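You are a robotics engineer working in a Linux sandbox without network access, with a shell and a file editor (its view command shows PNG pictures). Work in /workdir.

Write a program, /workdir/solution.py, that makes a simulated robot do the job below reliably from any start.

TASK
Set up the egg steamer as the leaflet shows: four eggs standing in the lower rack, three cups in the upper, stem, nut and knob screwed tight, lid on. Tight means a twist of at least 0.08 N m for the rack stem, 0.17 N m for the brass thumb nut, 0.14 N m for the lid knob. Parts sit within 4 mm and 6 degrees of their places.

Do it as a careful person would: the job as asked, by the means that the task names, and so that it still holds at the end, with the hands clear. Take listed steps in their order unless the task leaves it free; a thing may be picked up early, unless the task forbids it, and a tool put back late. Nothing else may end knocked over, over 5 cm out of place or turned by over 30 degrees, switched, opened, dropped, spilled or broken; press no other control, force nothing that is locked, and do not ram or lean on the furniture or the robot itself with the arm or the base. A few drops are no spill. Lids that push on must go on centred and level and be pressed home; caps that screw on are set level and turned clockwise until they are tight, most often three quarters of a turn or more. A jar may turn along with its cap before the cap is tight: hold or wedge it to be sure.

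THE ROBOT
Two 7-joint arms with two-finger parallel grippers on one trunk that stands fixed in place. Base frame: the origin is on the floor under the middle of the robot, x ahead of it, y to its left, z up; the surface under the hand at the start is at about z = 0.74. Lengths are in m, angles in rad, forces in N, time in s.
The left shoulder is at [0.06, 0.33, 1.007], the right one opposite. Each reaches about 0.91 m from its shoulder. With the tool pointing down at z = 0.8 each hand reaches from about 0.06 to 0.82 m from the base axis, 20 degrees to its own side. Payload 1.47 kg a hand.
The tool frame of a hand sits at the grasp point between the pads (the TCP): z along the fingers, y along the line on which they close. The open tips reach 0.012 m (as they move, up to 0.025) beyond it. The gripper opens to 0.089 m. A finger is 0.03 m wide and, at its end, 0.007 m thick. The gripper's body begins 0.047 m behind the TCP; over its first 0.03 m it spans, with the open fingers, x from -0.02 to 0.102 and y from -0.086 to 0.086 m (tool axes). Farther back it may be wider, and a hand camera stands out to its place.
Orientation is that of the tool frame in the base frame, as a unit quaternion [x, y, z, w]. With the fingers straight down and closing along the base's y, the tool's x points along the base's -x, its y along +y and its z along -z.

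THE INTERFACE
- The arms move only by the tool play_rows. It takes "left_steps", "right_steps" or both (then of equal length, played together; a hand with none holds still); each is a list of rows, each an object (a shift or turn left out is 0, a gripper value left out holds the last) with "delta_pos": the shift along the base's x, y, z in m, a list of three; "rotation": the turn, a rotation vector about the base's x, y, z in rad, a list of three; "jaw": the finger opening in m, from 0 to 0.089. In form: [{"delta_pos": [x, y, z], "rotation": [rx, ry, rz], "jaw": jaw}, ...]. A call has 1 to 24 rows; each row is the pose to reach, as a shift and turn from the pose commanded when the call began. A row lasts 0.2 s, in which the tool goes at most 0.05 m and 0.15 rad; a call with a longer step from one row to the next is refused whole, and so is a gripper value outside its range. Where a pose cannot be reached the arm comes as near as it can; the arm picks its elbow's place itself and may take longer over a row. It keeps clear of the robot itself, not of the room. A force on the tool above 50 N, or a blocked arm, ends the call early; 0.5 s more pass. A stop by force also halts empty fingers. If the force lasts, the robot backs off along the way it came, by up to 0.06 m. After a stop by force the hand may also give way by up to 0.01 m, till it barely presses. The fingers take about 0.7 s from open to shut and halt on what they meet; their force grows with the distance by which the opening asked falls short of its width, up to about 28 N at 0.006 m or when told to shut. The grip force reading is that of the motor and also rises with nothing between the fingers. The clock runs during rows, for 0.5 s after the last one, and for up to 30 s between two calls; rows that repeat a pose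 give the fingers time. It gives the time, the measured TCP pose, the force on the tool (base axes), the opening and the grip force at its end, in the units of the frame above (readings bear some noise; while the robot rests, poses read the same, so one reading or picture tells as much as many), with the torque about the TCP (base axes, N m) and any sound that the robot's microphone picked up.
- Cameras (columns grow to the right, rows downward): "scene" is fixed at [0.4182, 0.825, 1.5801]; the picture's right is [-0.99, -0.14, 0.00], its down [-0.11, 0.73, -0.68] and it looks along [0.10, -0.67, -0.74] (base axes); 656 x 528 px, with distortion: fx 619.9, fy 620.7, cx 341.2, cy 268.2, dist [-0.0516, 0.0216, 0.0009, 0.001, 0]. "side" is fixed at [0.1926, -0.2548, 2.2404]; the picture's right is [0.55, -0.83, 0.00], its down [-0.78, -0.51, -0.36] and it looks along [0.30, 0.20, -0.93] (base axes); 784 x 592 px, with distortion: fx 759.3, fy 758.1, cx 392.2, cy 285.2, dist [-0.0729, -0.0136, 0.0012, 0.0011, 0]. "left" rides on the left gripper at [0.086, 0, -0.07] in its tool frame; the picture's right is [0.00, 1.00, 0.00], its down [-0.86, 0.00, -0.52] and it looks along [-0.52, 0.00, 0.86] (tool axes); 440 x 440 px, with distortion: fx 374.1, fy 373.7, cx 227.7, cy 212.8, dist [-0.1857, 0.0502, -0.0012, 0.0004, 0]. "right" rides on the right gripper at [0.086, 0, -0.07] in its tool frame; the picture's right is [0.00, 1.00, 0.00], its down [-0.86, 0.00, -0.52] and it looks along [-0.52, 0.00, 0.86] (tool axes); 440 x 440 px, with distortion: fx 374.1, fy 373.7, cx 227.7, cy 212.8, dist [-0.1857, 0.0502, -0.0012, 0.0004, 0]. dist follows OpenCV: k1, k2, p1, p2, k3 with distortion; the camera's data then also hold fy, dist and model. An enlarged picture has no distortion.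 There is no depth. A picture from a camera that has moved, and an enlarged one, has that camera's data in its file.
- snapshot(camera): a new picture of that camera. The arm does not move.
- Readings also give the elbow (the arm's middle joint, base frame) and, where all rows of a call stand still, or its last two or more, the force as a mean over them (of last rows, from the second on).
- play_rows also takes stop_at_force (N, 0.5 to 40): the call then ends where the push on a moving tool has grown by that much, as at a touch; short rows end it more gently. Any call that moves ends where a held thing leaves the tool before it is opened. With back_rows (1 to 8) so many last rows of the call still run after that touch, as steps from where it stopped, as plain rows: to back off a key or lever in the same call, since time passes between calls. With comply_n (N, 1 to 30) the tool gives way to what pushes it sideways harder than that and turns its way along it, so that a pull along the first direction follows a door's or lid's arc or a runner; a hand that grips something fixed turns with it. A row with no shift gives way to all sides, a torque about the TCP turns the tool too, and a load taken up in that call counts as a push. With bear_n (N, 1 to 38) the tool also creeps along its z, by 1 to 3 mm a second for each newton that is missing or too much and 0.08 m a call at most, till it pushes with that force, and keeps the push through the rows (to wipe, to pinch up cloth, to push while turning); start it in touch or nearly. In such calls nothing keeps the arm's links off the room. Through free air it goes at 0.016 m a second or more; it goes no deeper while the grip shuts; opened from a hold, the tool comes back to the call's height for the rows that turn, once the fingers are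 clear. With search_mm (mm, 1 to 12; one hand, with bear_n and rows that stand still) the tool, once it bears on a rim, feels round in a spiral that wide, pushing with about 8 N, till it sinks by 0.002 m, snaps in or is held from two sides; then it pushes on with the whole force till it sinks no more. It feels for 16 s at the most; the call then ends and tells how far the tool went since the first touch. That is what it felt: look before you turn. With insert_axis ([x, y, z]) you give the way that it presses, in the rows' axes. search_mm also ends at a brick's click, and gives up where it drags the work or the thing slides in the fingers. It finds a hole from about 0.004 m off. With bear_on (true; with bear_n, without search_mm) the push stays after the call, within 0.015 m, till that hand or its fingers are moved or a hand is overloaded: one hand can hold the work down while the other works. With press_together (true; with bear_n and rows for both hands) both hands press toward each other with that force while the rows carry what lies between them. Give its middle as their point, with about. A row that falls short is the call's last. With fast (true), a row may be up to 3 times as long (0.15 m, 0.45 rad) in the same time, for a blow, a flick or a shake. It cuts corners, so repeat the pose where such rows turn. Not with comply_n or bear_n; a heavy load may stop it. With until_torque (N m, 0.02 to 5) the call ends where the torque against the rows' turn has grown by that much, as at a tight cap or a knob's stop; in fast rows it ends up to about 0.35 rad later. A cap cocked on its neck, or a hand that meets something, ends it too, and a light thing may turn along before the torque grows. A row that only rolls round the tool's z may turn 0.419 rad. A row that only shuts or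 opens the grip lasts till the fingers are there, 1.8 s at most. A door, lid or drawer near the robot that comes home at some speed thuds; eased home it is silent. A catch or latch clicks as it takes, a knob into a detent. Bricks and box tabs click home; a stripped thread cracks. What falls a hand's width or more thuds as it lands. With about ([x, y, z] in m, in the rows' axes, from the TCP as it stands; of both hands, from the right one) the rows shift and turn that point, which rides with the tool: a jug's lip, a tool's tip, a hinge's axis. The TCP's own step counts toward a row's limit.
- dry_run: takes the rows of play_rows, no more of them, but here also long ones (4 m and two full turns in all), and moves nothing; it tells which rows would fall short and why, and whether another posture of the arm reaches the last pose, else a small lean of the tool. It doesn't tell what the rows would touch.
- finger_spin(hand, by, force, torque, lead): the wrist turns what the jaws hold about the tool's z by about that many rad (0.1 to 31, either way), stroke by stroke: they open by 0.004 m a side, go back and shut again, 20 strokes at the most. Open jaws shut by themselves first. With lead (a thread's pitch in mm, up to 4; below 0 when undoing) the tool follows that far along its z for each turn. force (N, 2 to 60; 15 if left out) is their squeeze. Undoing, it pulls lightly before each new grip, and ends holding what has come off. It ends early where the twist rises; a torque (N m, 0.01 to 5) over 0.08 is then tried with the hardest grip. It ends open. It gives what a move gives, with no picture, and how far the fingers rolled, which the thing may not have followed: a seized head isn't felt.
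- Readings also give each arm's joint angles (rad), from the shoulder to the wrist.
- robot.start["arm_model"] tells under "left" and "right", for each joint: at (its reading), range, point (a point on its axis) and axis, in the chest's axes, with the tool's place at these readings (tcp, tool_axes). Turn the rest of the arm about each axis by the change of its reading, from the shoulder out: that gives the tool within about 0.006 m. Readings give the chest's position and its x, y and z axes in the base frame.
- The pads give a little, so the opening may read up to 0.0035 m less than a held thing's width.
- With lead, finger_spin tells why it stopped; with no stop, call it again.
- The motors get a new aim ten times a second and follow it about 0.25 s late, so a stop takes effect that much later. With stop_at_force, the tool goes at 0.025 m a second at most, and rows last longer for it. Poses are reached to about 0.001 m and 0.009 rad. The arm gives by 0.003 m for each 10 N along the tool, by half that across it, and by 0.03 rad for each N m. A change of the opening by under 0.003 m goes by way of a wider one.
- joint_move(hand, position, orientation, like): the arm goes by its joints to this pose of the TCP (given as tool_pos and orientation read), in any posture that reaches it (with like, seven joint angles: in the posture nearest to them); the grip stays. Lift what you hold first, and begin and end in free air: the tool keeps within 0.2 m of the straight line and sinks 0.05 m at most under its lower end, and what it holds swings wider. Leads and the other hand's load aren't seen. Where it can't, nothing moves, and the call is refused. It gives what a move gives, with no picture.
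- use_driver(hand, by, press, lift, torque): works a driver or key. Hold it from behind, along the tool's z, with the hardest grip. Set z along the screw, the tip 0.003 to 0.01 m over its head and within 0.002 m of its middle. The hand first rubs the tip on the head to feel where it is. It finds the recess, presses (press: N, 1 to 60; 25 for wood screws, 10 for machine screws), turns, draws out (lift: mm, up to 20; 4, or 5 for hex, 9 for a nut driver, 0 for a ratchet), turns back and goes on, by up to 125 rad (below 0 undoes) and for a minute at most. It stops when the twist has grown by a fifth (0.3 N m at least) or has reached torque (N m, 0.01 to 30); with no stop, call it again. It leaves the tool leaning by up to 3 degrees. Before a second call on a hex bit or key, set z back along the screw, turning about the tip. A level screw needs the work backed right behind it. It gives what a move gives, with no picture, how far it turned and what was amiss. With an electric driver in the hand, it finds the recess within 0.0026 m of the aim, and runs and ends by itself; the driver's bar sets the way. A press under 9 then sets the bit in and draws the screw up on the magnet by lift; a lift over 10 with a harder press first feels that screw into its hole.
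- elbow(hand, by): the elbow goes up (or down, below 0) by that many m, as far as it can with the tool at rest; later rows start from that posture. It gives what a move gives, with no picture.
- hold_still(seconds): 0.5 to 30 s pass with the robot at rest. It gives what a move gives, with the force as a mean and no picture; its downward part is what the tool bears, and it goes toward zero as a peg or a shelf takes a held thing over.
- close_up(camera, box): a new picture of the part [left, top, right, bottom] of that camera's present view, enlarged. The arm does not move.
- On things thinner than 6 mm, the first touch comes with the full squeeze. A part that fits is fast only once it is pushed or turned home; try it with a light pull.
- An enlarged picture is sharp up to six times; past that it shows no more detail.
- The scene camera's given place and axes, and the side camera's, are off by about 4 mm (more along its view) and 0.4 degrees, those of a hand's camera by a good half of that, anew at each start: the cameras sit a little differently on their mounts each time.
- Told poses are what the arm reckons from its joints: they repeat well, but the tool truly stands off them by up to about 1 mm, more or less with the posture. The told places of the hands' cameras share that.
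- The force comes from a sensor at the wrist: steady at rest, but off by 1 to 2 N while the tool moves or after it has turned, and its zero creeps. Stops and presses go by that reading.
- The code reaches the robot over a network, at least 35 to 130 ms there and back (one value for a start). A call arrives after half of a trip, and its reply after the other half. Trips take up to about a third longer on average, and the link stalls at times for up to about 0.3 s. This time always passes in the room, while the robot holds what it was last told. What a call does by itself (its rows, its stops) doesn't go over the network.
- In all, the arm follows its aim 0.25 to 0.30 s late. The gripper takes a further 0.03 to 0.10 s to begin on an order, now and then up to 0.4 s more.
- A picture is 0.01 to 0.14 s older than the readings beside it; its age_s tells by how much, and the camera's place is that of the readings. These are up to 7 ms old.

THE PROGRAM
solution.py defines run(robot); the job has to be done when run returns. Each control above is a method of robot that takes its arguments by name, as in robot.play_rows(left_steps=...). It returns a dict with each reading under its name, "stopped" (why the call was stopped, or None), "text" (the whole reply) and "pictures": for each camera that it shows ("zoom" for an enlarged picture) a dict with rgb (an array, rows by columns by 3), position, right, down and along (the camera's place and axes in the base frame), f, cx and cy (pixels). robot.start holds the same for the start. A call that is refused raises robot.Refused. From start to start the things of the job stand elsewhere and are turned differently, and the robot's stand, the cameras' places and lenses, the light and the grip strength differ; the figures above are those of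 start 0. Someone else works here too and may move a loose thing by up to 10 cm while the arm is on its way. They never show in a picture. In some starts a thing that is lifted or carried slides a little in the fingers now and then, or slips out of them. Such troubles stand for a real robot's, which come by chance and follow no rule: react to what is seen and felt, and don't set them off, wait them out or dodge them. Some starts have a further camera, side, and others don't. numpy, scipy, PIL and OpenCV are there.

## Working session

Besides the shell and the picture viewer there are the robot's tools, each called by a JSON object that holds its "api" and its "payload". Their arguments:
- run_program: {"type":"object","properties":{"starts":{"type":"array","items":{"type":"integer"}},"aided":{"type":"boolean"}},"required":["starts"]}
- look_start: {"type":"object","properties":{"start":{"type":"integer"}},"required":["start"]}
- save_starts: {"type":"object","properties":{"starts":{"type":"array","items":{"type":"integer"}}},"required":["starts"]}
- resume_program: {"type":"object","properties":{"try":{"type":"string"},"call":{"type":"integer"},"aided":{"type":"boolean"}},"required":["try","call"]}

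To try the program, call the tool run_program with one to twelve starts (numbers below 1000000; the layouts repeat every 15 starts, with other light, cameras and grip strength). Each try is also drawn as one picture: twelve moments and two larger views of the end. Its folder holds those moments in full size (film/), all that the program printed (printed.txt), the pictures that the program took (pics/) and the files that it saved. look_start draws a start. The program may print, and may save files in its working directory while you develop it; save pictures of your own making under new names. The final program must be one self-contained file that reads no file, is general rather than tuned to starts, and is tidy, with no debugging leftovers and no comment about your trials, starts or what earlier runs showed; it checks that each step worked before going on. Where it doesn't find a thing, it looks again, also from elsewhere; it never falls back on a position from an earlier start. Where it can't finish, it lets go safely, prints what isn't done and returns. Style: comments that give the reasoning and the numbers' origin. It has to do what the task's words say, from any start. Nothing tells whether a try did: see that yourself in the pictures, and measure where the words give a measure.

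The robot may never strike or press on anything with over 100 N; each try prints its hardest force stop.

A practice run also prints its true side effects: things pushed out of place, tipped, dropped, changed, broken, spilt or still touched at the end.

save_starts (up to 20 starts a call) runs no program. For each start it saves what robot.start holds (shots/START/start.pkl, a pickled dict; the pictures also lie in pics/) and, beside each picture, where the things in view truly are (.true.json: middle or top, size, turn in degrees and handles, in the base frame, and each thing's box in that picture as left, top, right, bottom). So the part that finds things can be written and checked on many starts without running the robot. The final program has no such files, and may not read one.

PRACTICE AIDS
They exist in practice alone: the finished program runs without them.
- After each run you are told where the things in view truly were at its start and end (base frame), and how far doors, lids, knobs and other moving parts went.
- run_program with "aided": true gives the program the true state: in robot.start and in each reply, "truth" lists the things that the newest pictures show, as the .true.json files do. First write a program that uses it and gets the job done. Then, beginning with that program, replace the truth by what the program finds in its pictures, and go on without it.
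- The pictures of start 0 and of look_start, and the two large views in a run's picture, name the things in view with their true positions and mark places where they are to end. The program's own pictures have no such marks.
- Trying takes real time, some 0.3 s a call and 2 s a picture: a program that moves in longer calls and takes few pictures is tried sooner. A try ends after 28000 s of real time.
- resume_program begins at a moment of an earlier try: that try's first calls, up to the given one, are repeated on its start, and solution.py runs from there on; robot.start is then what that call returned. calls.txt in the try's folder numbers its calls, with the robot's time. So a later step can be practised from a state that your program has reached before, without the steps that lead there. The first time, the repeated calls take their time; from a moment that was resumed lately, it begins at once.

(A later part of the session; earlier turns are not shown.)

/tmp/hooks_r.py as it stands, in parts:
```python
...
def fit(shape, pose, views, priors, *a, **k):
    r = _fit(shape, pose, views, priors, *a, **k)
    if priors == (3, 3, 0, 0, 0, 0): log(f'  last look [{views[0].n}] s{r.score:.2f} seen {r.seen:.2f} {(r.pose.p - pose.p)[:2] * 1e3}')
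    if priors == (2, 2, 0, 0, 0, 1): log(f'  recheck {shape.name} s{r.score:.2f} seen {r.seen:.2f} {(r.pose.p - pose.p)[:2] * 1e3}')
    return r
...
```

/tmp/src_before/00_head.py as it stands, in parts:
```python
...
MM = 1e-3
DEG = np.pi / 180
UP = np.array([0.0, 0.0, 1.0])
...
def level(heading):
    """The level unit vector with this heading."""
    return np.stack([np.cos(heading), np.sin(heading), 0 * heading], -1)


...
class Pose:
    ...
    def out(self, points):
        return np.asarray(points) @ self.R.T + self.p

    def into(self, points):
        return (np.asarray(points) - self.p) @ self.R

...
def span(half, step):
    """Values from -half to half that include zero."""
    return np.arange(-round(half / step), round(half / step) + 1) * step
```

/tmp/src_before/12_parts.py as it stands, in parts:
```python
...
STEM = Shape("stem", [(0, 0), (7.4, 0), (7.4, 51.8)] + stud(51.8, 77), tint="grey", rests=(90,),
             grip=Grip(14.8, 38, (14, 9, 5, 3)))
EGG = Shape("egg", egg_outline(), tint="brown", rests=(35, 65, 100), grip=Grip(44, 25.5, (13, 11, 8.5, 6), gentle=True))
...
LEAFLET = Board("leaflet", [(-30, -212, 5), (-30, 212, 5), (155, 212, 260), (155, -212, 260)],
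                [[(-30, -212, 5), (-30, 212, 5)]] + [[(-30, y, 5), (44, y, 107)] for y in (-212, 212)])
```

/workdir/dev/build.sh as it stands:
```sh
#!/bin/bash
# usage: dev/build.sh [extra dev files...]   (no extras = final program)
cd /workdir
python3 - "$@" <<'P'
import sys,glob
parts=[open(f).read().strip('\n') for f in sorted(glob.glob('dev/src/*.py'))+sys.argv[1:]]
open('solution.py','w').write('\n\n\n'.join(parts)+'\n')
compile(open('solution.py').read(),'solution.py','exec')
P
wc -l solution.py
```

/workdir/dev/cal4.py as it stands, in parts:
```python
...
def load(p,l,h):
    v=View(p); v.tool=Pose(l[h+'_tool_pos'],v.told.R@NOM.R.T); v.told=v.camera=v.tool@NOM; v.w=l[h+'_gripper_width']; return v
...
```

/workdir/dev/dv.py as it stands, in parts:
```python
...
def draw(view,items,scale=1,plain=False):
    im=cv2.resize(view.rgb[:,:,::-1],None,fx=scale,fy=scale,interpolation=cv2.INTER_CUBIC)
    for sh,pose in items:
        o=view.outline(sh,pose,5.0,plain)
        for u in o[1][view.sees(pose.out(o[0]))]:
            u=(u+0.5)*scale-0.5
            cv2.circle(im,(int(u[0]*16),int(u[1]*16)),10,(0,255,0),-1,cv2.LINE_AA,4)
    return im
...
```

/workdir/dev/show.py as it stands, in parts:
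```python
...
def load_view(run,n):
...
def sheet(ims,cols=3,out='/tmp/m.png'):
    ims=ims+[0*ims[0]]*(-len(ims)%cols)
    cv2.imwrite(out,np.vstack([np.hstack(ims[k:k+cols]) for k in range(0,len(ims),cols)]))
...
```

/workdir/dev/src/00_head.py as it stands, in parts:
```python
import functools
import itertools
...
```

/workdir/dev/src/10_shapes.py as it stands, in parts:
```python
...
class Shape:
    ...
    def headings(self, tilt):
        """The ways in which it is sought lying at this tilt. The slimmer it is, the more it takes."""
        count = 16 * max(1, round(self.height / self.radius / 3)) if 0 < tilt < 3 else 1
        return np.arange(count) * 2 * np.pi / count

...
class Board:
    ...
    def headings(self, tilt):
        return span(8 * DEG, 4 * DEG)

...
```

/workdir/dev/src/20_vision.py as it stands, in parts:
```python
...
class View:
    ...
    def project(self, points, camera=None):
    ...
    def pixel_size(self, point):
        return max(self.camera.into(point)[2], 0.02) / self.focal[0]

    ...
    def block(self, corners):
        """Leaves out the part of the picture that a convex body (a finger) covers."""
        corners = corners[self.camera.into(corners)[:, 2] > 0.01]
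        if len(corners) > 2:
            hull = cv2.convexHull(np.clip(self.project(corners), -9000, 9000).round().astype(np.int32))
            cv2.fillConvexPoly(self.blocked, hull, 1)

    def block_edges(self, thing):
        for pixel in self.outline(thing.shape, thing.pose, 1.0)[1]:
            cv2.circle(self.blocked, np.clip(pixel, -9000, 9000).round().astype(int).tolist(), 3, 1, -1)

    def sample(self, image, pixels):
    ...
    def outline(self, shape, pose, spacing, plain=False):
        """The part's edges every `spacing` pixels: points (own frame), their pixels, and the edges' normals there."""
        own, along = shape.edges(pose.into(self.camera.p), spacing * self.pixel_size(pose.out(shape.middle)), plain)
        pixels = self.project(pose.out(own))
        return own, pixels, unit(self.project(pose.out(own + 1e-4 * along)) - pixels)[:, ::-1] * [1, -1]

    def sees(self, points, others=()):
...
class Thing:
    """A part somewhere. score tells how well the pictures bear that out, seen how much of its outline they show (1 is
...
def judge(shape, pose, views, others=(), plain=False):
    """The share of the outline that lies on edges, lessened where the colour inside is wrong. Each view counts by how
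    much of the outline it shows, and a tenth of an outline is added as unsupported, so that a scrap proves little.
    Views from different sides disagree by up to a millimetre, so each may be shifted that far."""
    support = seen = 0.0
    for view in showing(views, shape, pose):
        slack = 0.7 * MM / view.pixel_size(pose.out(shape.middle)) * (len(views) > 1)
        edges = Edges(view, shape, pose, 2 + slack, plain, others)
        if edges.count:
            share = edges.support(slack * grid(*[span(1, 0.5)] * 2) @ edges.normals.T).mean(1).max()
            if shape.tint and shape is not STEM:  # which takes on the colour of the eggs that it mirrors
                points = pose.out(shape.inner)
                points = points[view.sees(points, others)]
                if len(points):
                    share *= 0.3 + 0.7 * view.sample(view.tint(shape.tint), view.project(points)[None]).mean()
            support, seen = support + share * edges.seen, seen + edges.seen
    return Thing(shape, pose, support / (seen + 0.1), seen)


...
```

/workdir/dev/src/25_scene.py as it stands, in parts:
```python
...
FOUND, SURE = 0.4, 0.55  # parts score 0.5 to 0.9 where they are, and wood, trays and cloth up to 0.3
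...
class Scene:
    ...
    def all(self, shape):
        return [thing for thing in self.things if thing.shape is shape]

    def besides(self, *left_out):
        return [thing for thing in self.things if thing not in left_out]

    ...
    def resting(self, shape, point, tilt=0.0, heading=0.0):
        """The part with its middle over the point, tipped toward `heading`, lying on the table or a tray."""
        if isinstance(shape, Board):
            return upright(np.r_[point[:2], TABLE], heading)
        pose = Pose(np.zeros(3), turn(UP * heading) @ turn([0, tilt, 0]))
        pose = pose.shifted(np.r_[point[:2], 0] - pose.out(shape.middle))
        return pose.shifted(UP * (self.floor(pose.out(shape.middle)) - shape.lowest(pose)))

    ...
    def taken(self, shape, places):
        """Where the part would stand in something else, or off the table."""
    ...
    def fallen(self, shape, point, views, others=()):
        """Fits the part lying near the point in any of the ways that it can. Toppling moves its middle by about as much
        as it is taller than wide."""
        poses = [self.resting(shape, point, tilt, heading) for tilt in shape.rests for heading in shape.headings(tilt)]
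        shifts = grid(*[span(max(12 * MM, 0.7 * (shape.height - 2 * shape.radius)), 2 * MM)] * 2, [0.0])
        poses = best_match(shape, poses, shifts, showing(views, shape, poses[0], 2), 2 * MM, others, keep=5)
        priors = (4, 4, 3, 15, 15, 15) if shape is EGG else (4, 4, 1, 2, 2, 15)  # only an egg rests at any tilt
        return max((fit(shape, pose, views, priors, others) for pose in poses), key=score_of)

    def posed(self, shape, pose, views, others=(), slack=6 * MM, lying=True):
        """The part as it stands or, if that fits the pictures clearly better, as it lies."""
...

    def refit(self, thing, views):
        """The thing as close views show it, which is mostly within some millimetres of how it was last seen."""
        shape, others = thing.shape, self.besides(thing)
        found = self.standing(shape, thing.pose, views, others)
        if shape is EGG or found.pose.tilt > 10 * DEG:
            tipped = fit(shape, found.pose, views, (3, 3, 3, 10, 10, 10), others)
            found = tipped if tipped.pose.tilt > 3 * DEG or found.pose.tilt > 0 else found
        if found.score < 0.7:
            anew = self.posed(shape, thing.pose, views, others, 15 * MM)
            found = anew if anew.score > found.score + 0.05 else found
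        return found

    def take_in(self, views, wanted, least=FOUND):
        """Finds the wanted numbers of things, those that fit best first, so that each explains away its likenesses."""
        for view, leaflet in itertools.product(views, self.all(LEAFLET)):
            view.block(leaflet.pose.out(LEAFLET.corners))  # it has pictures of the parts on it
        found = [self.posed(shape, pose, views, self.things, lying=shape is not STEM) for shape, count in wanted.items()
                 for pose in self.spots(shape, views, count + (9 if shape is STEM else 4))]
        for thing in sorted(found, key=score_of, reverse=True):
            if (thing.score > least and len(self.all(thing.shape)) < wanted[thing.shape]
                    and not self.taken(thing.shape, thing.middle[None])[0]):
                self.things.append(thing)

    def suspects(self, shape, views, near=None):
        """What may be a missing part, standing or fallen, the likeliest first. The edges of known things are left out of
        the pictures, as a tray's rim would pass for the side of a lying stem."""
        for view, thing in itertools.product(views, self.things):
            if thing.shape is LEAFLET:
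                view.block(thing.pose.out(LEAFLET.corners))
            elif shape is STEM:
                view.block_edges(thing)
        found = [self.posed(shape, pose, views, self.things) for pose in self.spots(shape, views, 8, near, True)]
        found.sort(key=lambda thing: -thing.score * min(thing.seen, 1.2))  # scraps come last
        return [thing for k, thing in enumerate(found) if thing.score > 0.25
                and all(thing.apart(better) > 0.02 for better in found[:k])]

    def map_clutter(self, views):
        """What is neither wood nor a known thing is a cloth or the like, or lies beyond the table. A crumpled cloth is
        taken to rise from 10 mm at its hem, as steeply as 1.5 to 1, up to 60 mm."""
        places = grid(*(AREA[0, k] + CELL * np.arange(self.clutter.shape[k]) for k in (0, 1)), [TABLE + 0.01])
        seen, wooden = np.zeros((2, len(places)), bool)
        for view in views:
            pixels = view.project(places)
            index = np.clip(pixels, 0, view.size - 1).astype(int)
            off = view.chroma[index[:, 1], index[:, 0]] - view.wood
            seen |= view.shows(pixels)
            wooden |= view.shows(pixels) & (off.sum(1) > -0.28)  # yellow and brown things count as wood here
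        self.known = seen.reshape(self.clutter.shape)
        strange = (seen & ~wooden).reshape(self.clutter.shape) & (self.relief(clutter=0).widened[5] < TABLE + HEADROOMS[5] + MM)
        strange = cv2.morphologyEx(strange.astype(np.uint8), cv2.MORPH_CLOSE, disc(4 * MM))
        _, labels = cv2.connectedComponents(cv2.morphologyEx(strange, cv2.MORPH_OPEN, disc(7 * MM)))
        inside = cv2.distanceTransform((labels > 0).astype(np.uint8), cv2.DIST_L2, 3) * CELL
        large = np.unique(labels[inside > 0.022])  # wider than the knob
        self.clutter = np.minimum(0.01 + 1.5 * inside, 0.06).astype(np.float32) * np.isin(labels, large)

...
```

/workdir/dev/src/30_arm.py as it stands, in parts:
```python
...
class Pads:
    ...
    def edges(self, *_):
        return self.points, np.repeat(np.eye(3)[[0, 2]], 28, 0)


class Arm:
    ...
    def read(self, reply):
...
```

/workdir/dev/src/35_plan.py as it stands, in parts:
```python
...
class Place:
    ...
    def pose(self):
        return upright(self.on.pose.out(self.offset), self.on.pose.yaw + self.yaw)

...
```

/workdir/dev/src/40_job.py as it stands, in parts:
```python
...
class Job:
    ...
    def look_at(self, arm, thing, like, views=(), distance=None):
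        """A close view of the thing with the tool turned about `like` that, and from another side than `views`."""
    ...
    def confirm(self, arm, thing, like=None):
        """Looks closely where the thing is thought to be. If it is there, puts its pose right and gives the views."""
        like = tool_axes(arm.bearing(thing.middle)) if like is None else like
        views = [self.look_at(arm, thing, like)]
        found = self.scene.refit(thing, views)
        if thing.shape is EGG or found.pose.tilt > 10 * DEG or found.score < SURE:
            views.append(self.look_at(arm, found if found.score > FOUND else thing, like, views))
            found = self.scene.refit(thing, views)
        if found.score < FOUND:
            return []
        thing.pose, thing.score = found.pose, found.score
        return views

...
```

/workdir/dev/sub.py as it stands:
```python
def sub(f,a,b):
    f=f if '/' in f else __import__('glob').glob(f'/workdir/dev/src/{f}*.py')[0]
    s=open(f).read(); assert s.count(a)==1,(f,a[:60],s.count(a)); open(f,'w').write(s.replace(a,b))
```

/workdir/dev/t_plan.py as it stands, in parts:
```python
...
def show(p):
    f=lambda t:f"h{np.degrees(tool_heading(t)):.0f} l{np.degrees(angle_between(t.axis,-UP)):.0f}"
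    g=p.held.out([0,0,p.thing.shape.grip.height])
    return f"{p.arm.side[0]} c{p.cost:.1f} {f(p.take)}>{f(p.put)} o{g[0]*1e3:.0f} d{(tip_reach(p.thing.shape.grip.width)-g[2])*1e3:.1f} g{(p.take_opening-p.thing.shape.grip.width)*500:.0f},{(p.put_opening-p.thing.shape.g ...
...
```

View /tmp/m.png

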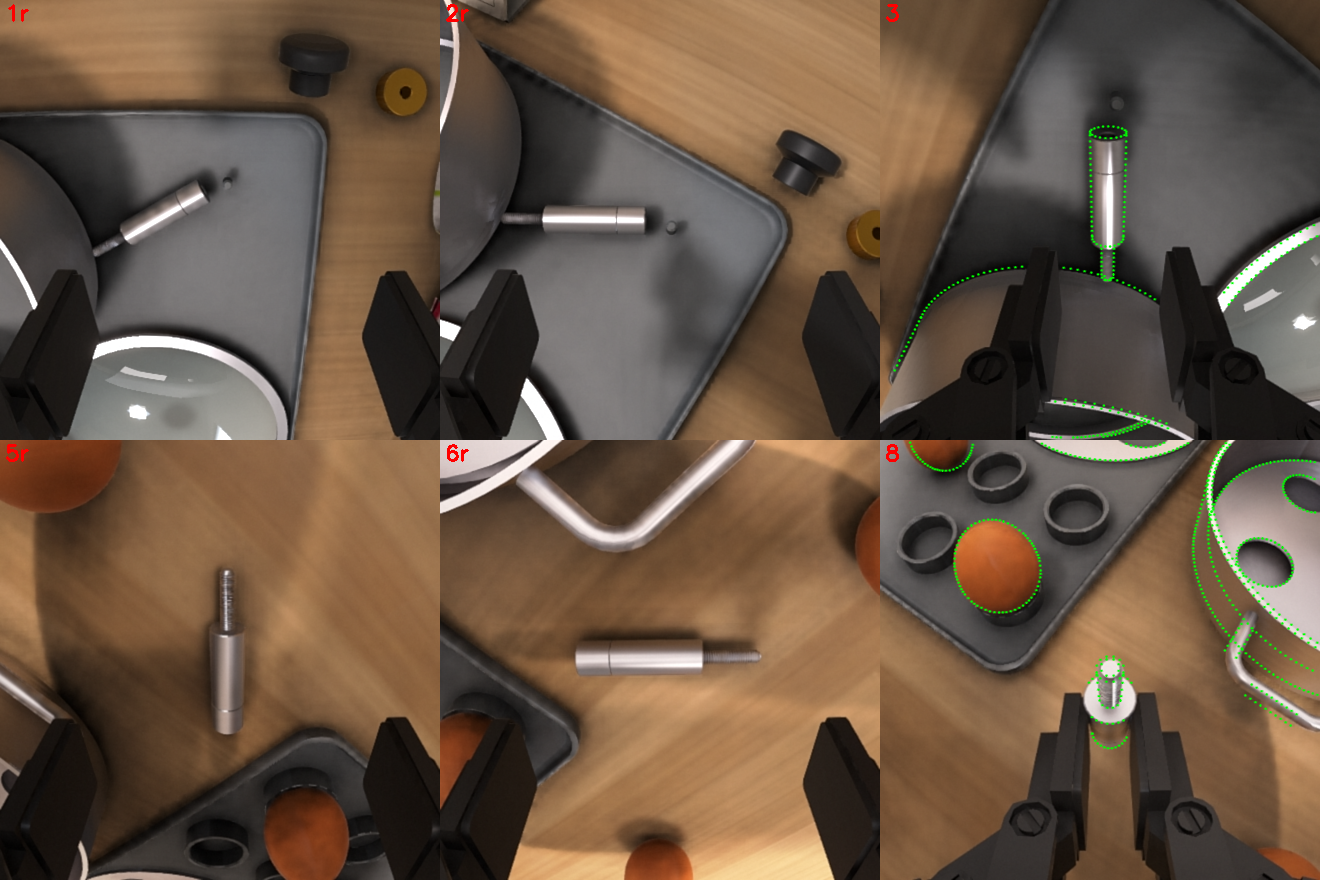

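```bash
cd /workdir; python3 - <<'E'
import sys; sys.path.insert(0,'dev')
from sub import sub
sub('20','''    def block_edges(self, thing):
        for pixel in self.outline(thing.shape, thing.pose, 1.0)[1]:
            cv2.circle(self.blocked, np.clip(pixel, -9000, 9000).round().astype(int).tolist(), 3, 1, -1)
''','''    def without(self, things):
        """A copy that leaves out all within 3 mm of these things' edges."""
        view = copy.copy(self)
        view.blocked, view._directions = self.blocked.copy(), {}
        for thing in things:
            points = thing.pose.out(thing.shape.edges(thing.pose.into(self.camera.p), 1 * MM)[0])
            for point in points[self.sees(points)]:
                cv2.circle(view.blocked, self.project(point).round().astype(int).tolist(),
                           round(3 * MM / self.pixel_size(point)), 1, -1)
        return view
''')
sub('00','import functools','import copy\nimport functools')
sub('25','''        poses = [self.resting(shape, point, tilt, heading) for tilt in shape.rests for heading in shape.headings(tilt)]
''','''        if shape is STEM:  # a rim or a handle would pass for its side
            views = [view.without(others) for view in views]
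        poses = [self.resting(shape, point, tilt, heading) for tilt in shape.rests for heading in shape.headings(tilt)]
''')
sub('25','''        return max((fit(shape, pose, views, priors, others) for pose in poses), key=score_of)
''','''        found = [fit(shape, pose, views, priors, others) for pose in poses]
        for thing in found:
            thing.score *= min(thing.seen / (0.7 * min(len(views), 2)), 1)  # with so much choice, some scrap always fits
        return max(found, key=score_of)
''')
s=open('dev/src/25_scene.py').read()
a=s.index('    def suspects(self'); b=s.index('    def map_clutter(self')
s=s[:a]+'''    def suspects(self, shape, views, near=None):
        """What may be a missing part, standing or fallen, the likeliest first."""
        self.block_leaflet(views)
        spots = self.spots(shape, [view.without(self.things) for view in views], 8, near, lying=True)
        found = sorted((self.posed(shape, pose, views, self.things) for pose in spots), key=score_of, reverse=True)
        return [thing for k, thing in enumerate(found) if thing.score > 0.25 and not any(map(thing.twin_of, found[:k]))]

'''+s[b:]
open('dev/src/25_scene.py','w').write(s)
sub('25','''    def take_in(self, views, wanted, least=FOUND):
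        """Finds the wanted numbers of things, those that fit best first, so that each explains away its likenesses."""
        for view, leaflet in itertools.product(views, self.all(LEAFLET)):
            view.block(leaflet.pose.out(LEAFLET.corners))  # it has pictures of the parts on it
''','''    def block_leaflet(self, views):
        for view, leaflet in itertools.product(views, self.all(LEAFLET)):
            view.block(leaflet.pose.out(LEAFLET.corners))  # it has pictures of the parts on it

    def take_in(self, views, wanted, least=FOUND):
        """Finds the wanted numbers of things, those that fit best first, so that each explains away its likenesses."""
        self.block_leaflet(views)
''')
E
python3 /tmp/t3.py
cat > /tmp/t8.py <<'E'
__name__='x'
exec(open('/workdir/dev/show.py').read())
def scene_from(run,v,step):
    d=pickle.load(open(f'/workdir/runs/{run}/state{step}.pkl','rb')); S=Scene(); S.things=v.things; S.clutter=d['clutter']; S.known=d['known']; return S
for ns in ((1,),(1,2),(5,),(5,6)):
    V=[load_view('023_start25',n) for n in ns]; S=scene_from('022_start25',V[0],3); t=S.all(STEM)[0]; f=S.refit(t,V); print('true',ns,f.middle*1e3,round(np.degrees(f.pose.tilt)),round(f.score,2),round(f.seen,2))
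import re
rng=np.random.default_rng(0); out=[]; ims=[]
for run in [r for r in sorted(os.listdir('runs')) if r[:3]=='022']:
    for m in re.finditer(r'examine \[([\d, ]+)\] (nut|knob|lid|cup|egg) s\S+ at \[\s*(\S+)\s+(\S+)\s+(\S+?)\s*\]',open(f'runs/{run}/dev.log').read()):
        if float(m[5])>776 or rng.random()<.45: continue
        V=[load_view(run,int(n)) for n in m[1].split(',')]; S=scene_from(run,V[0],3); c=np.array([float(m[3]),float(m[4]),0])*MM
        for k in range(20):
            p=c+level(rng.uniform(0,7))*rng.uniform(.03,.06)
            if not S.taken(STEM,p[None])[0] and all(v.sees(p[None]+UP*.75)[0] for v in V): break
        else: continue
        t=Thing(STEM,S.resting(STEM,p)); S.things.append(t); f=S.refit(t,V); out.append((round(f.score,2),len(V),round(np.degrees(f.pose.tilt)))); ims.append((f.score,draw(V[0],[(STEM,f.pose)])))
print(len(out),[tuple(map(float,o)) for o in sorted(out,reverse=True)[:14]]); sheet([i[1] for i in sorted(ims,key=lambda i:-i[0])[:6]])
E
time python3 /tmp/t8.py
```

```text
13.057878732681274
[ 749.36 -350.52  751.43] 90 0.47
[ 644.5  -412.48  751.34] 90 0.27
true (1,) [ 757.1  -374.97  750.35] 89 0.36 1.0
true (1, 2) [ 744.59 -353.41  749.97] 89 0.47 1.78
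true (5,) [491.89  41.2  745.73] 91 0.47 1.0
true (5, 6) [491.07  40.47 747.61] 90 0.5 2.0
35 [(0.27, 2.0, 88.0), (0.27, 1.0, 90.0), (0.26, 2.0, 92.0), (0.25, 2.0, 89.0), (0.24, 1.0, 91.0), (0.23, 1.0, 90.0), (0.22, 1.0, 90.0), (0.21, 2.0, 90.0), (0.2, 2.0, 89.0), (0.18, 2.0, 91.0), (0.18, 2.0, 90.0), (0.18, 2.0, 90.0), (0.18, 2.0, 90.0), (0.16, 1.0, 90.0)]
real	1m3.049s
user	0m59.668s
sys	0m5.515s
```

View /tmp/m.png

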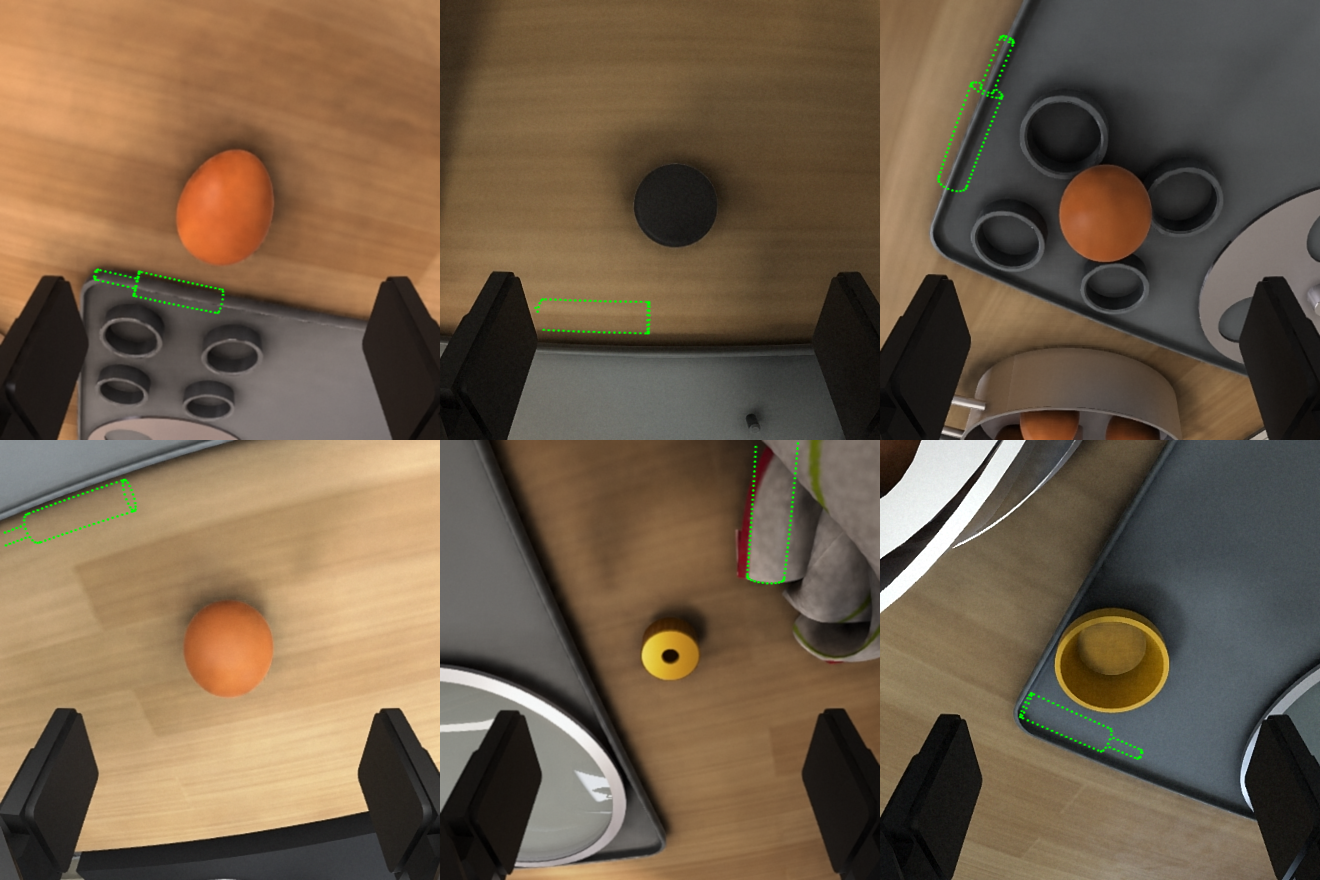

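```bash
cd /workdir; python3 - <<'E'
import sys; sys.path.insert(0,'dev')
from sub import sub
sub('20','''            if shape.tint and shape is not STEM:  # which takes on the colour of the eggs that it mirrors
''','''            if shape is STEM:  # its steel takes on any colour, and its flanks fade into what they mirror
                share *= 1.15
            elif shape.tint:
''')
sub('25','''span(max(12 * MM, 0.7 * (shape.height - 2 * shape.radius)), 2 * MM)''','''span(max(12 * MM, 0.9 * (shape.height - 2 * shape.radius)), 2 * MM)''')
sub('25','''    def refit(self, thing, views):
        """The thing as close views show it, which is mostly within some millimetres of how it was last seen."""
        shape, others = thing.shape, self.besides(thing)
        found''','''    def refit(self, thing, views, others):
        """The thing as close views show it, which is mostly within some millimetres of how it was last seen."""
        shape = thing.shape
        found''')
sub('40','''        views = [self.look_at(arm, thing, like)]
        found = self.scene.refit(thing, views)
        if thing.shape is EGG or found.pose.tilt > 10 * DEG or found.score < SURE:
            views.append(self.look_at(arm, found if found.score > FOUND else thing, like, views))
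            found = self.scene.refit(thing, views)
''','''        views, others = [self.look_at(arm, thing, like)], self.scene.besides(thing)
        found = self.scene.refit(thing, views, others)
        if thing.shape is EGG or found.pose.tilt > 10 * DEG or found.score < SURE:
            guess = found if found.score > FOUND else thing
            views.append(self.look_at(arm, guess, like, views))
            found = self.scene.refit(guess, views, others)
''')
E
sed -i 's/S.refit(t,V)/S.refit(t,V,S.besides(t))/g' /tmp/t8.py; python3 /tmp/t8.py | cut -c1-150; rm -rf dev/snap/src_024; cp -r dev/src dev/snap/src_024; dev/build.sh dev/hooks.py
```

```text
true (1,) [ 744.51 -353.21  750.27] 90 0.55 0.9
true (1, 2) [ 744.92 -353.46  750.78] 90 0.52 1.78
true (5,) [491.89  41.2  745.73] 91 0.54 1.0
true (5, 6) [491.07  40.47 747.61] 90 0.57 2.0
35 [(0.39, 1.0, 90.0), (0.31, 2.0, 89.0), (0.3, 2.0, 92.0), (0.3, 2.0, 88.0), (0.27, 2.0, 89.0), (0.27, 1.0, 91.0), (0.27, 1.0, 90.0), (0.26, 2.0, 91.
1910 solution.py
```

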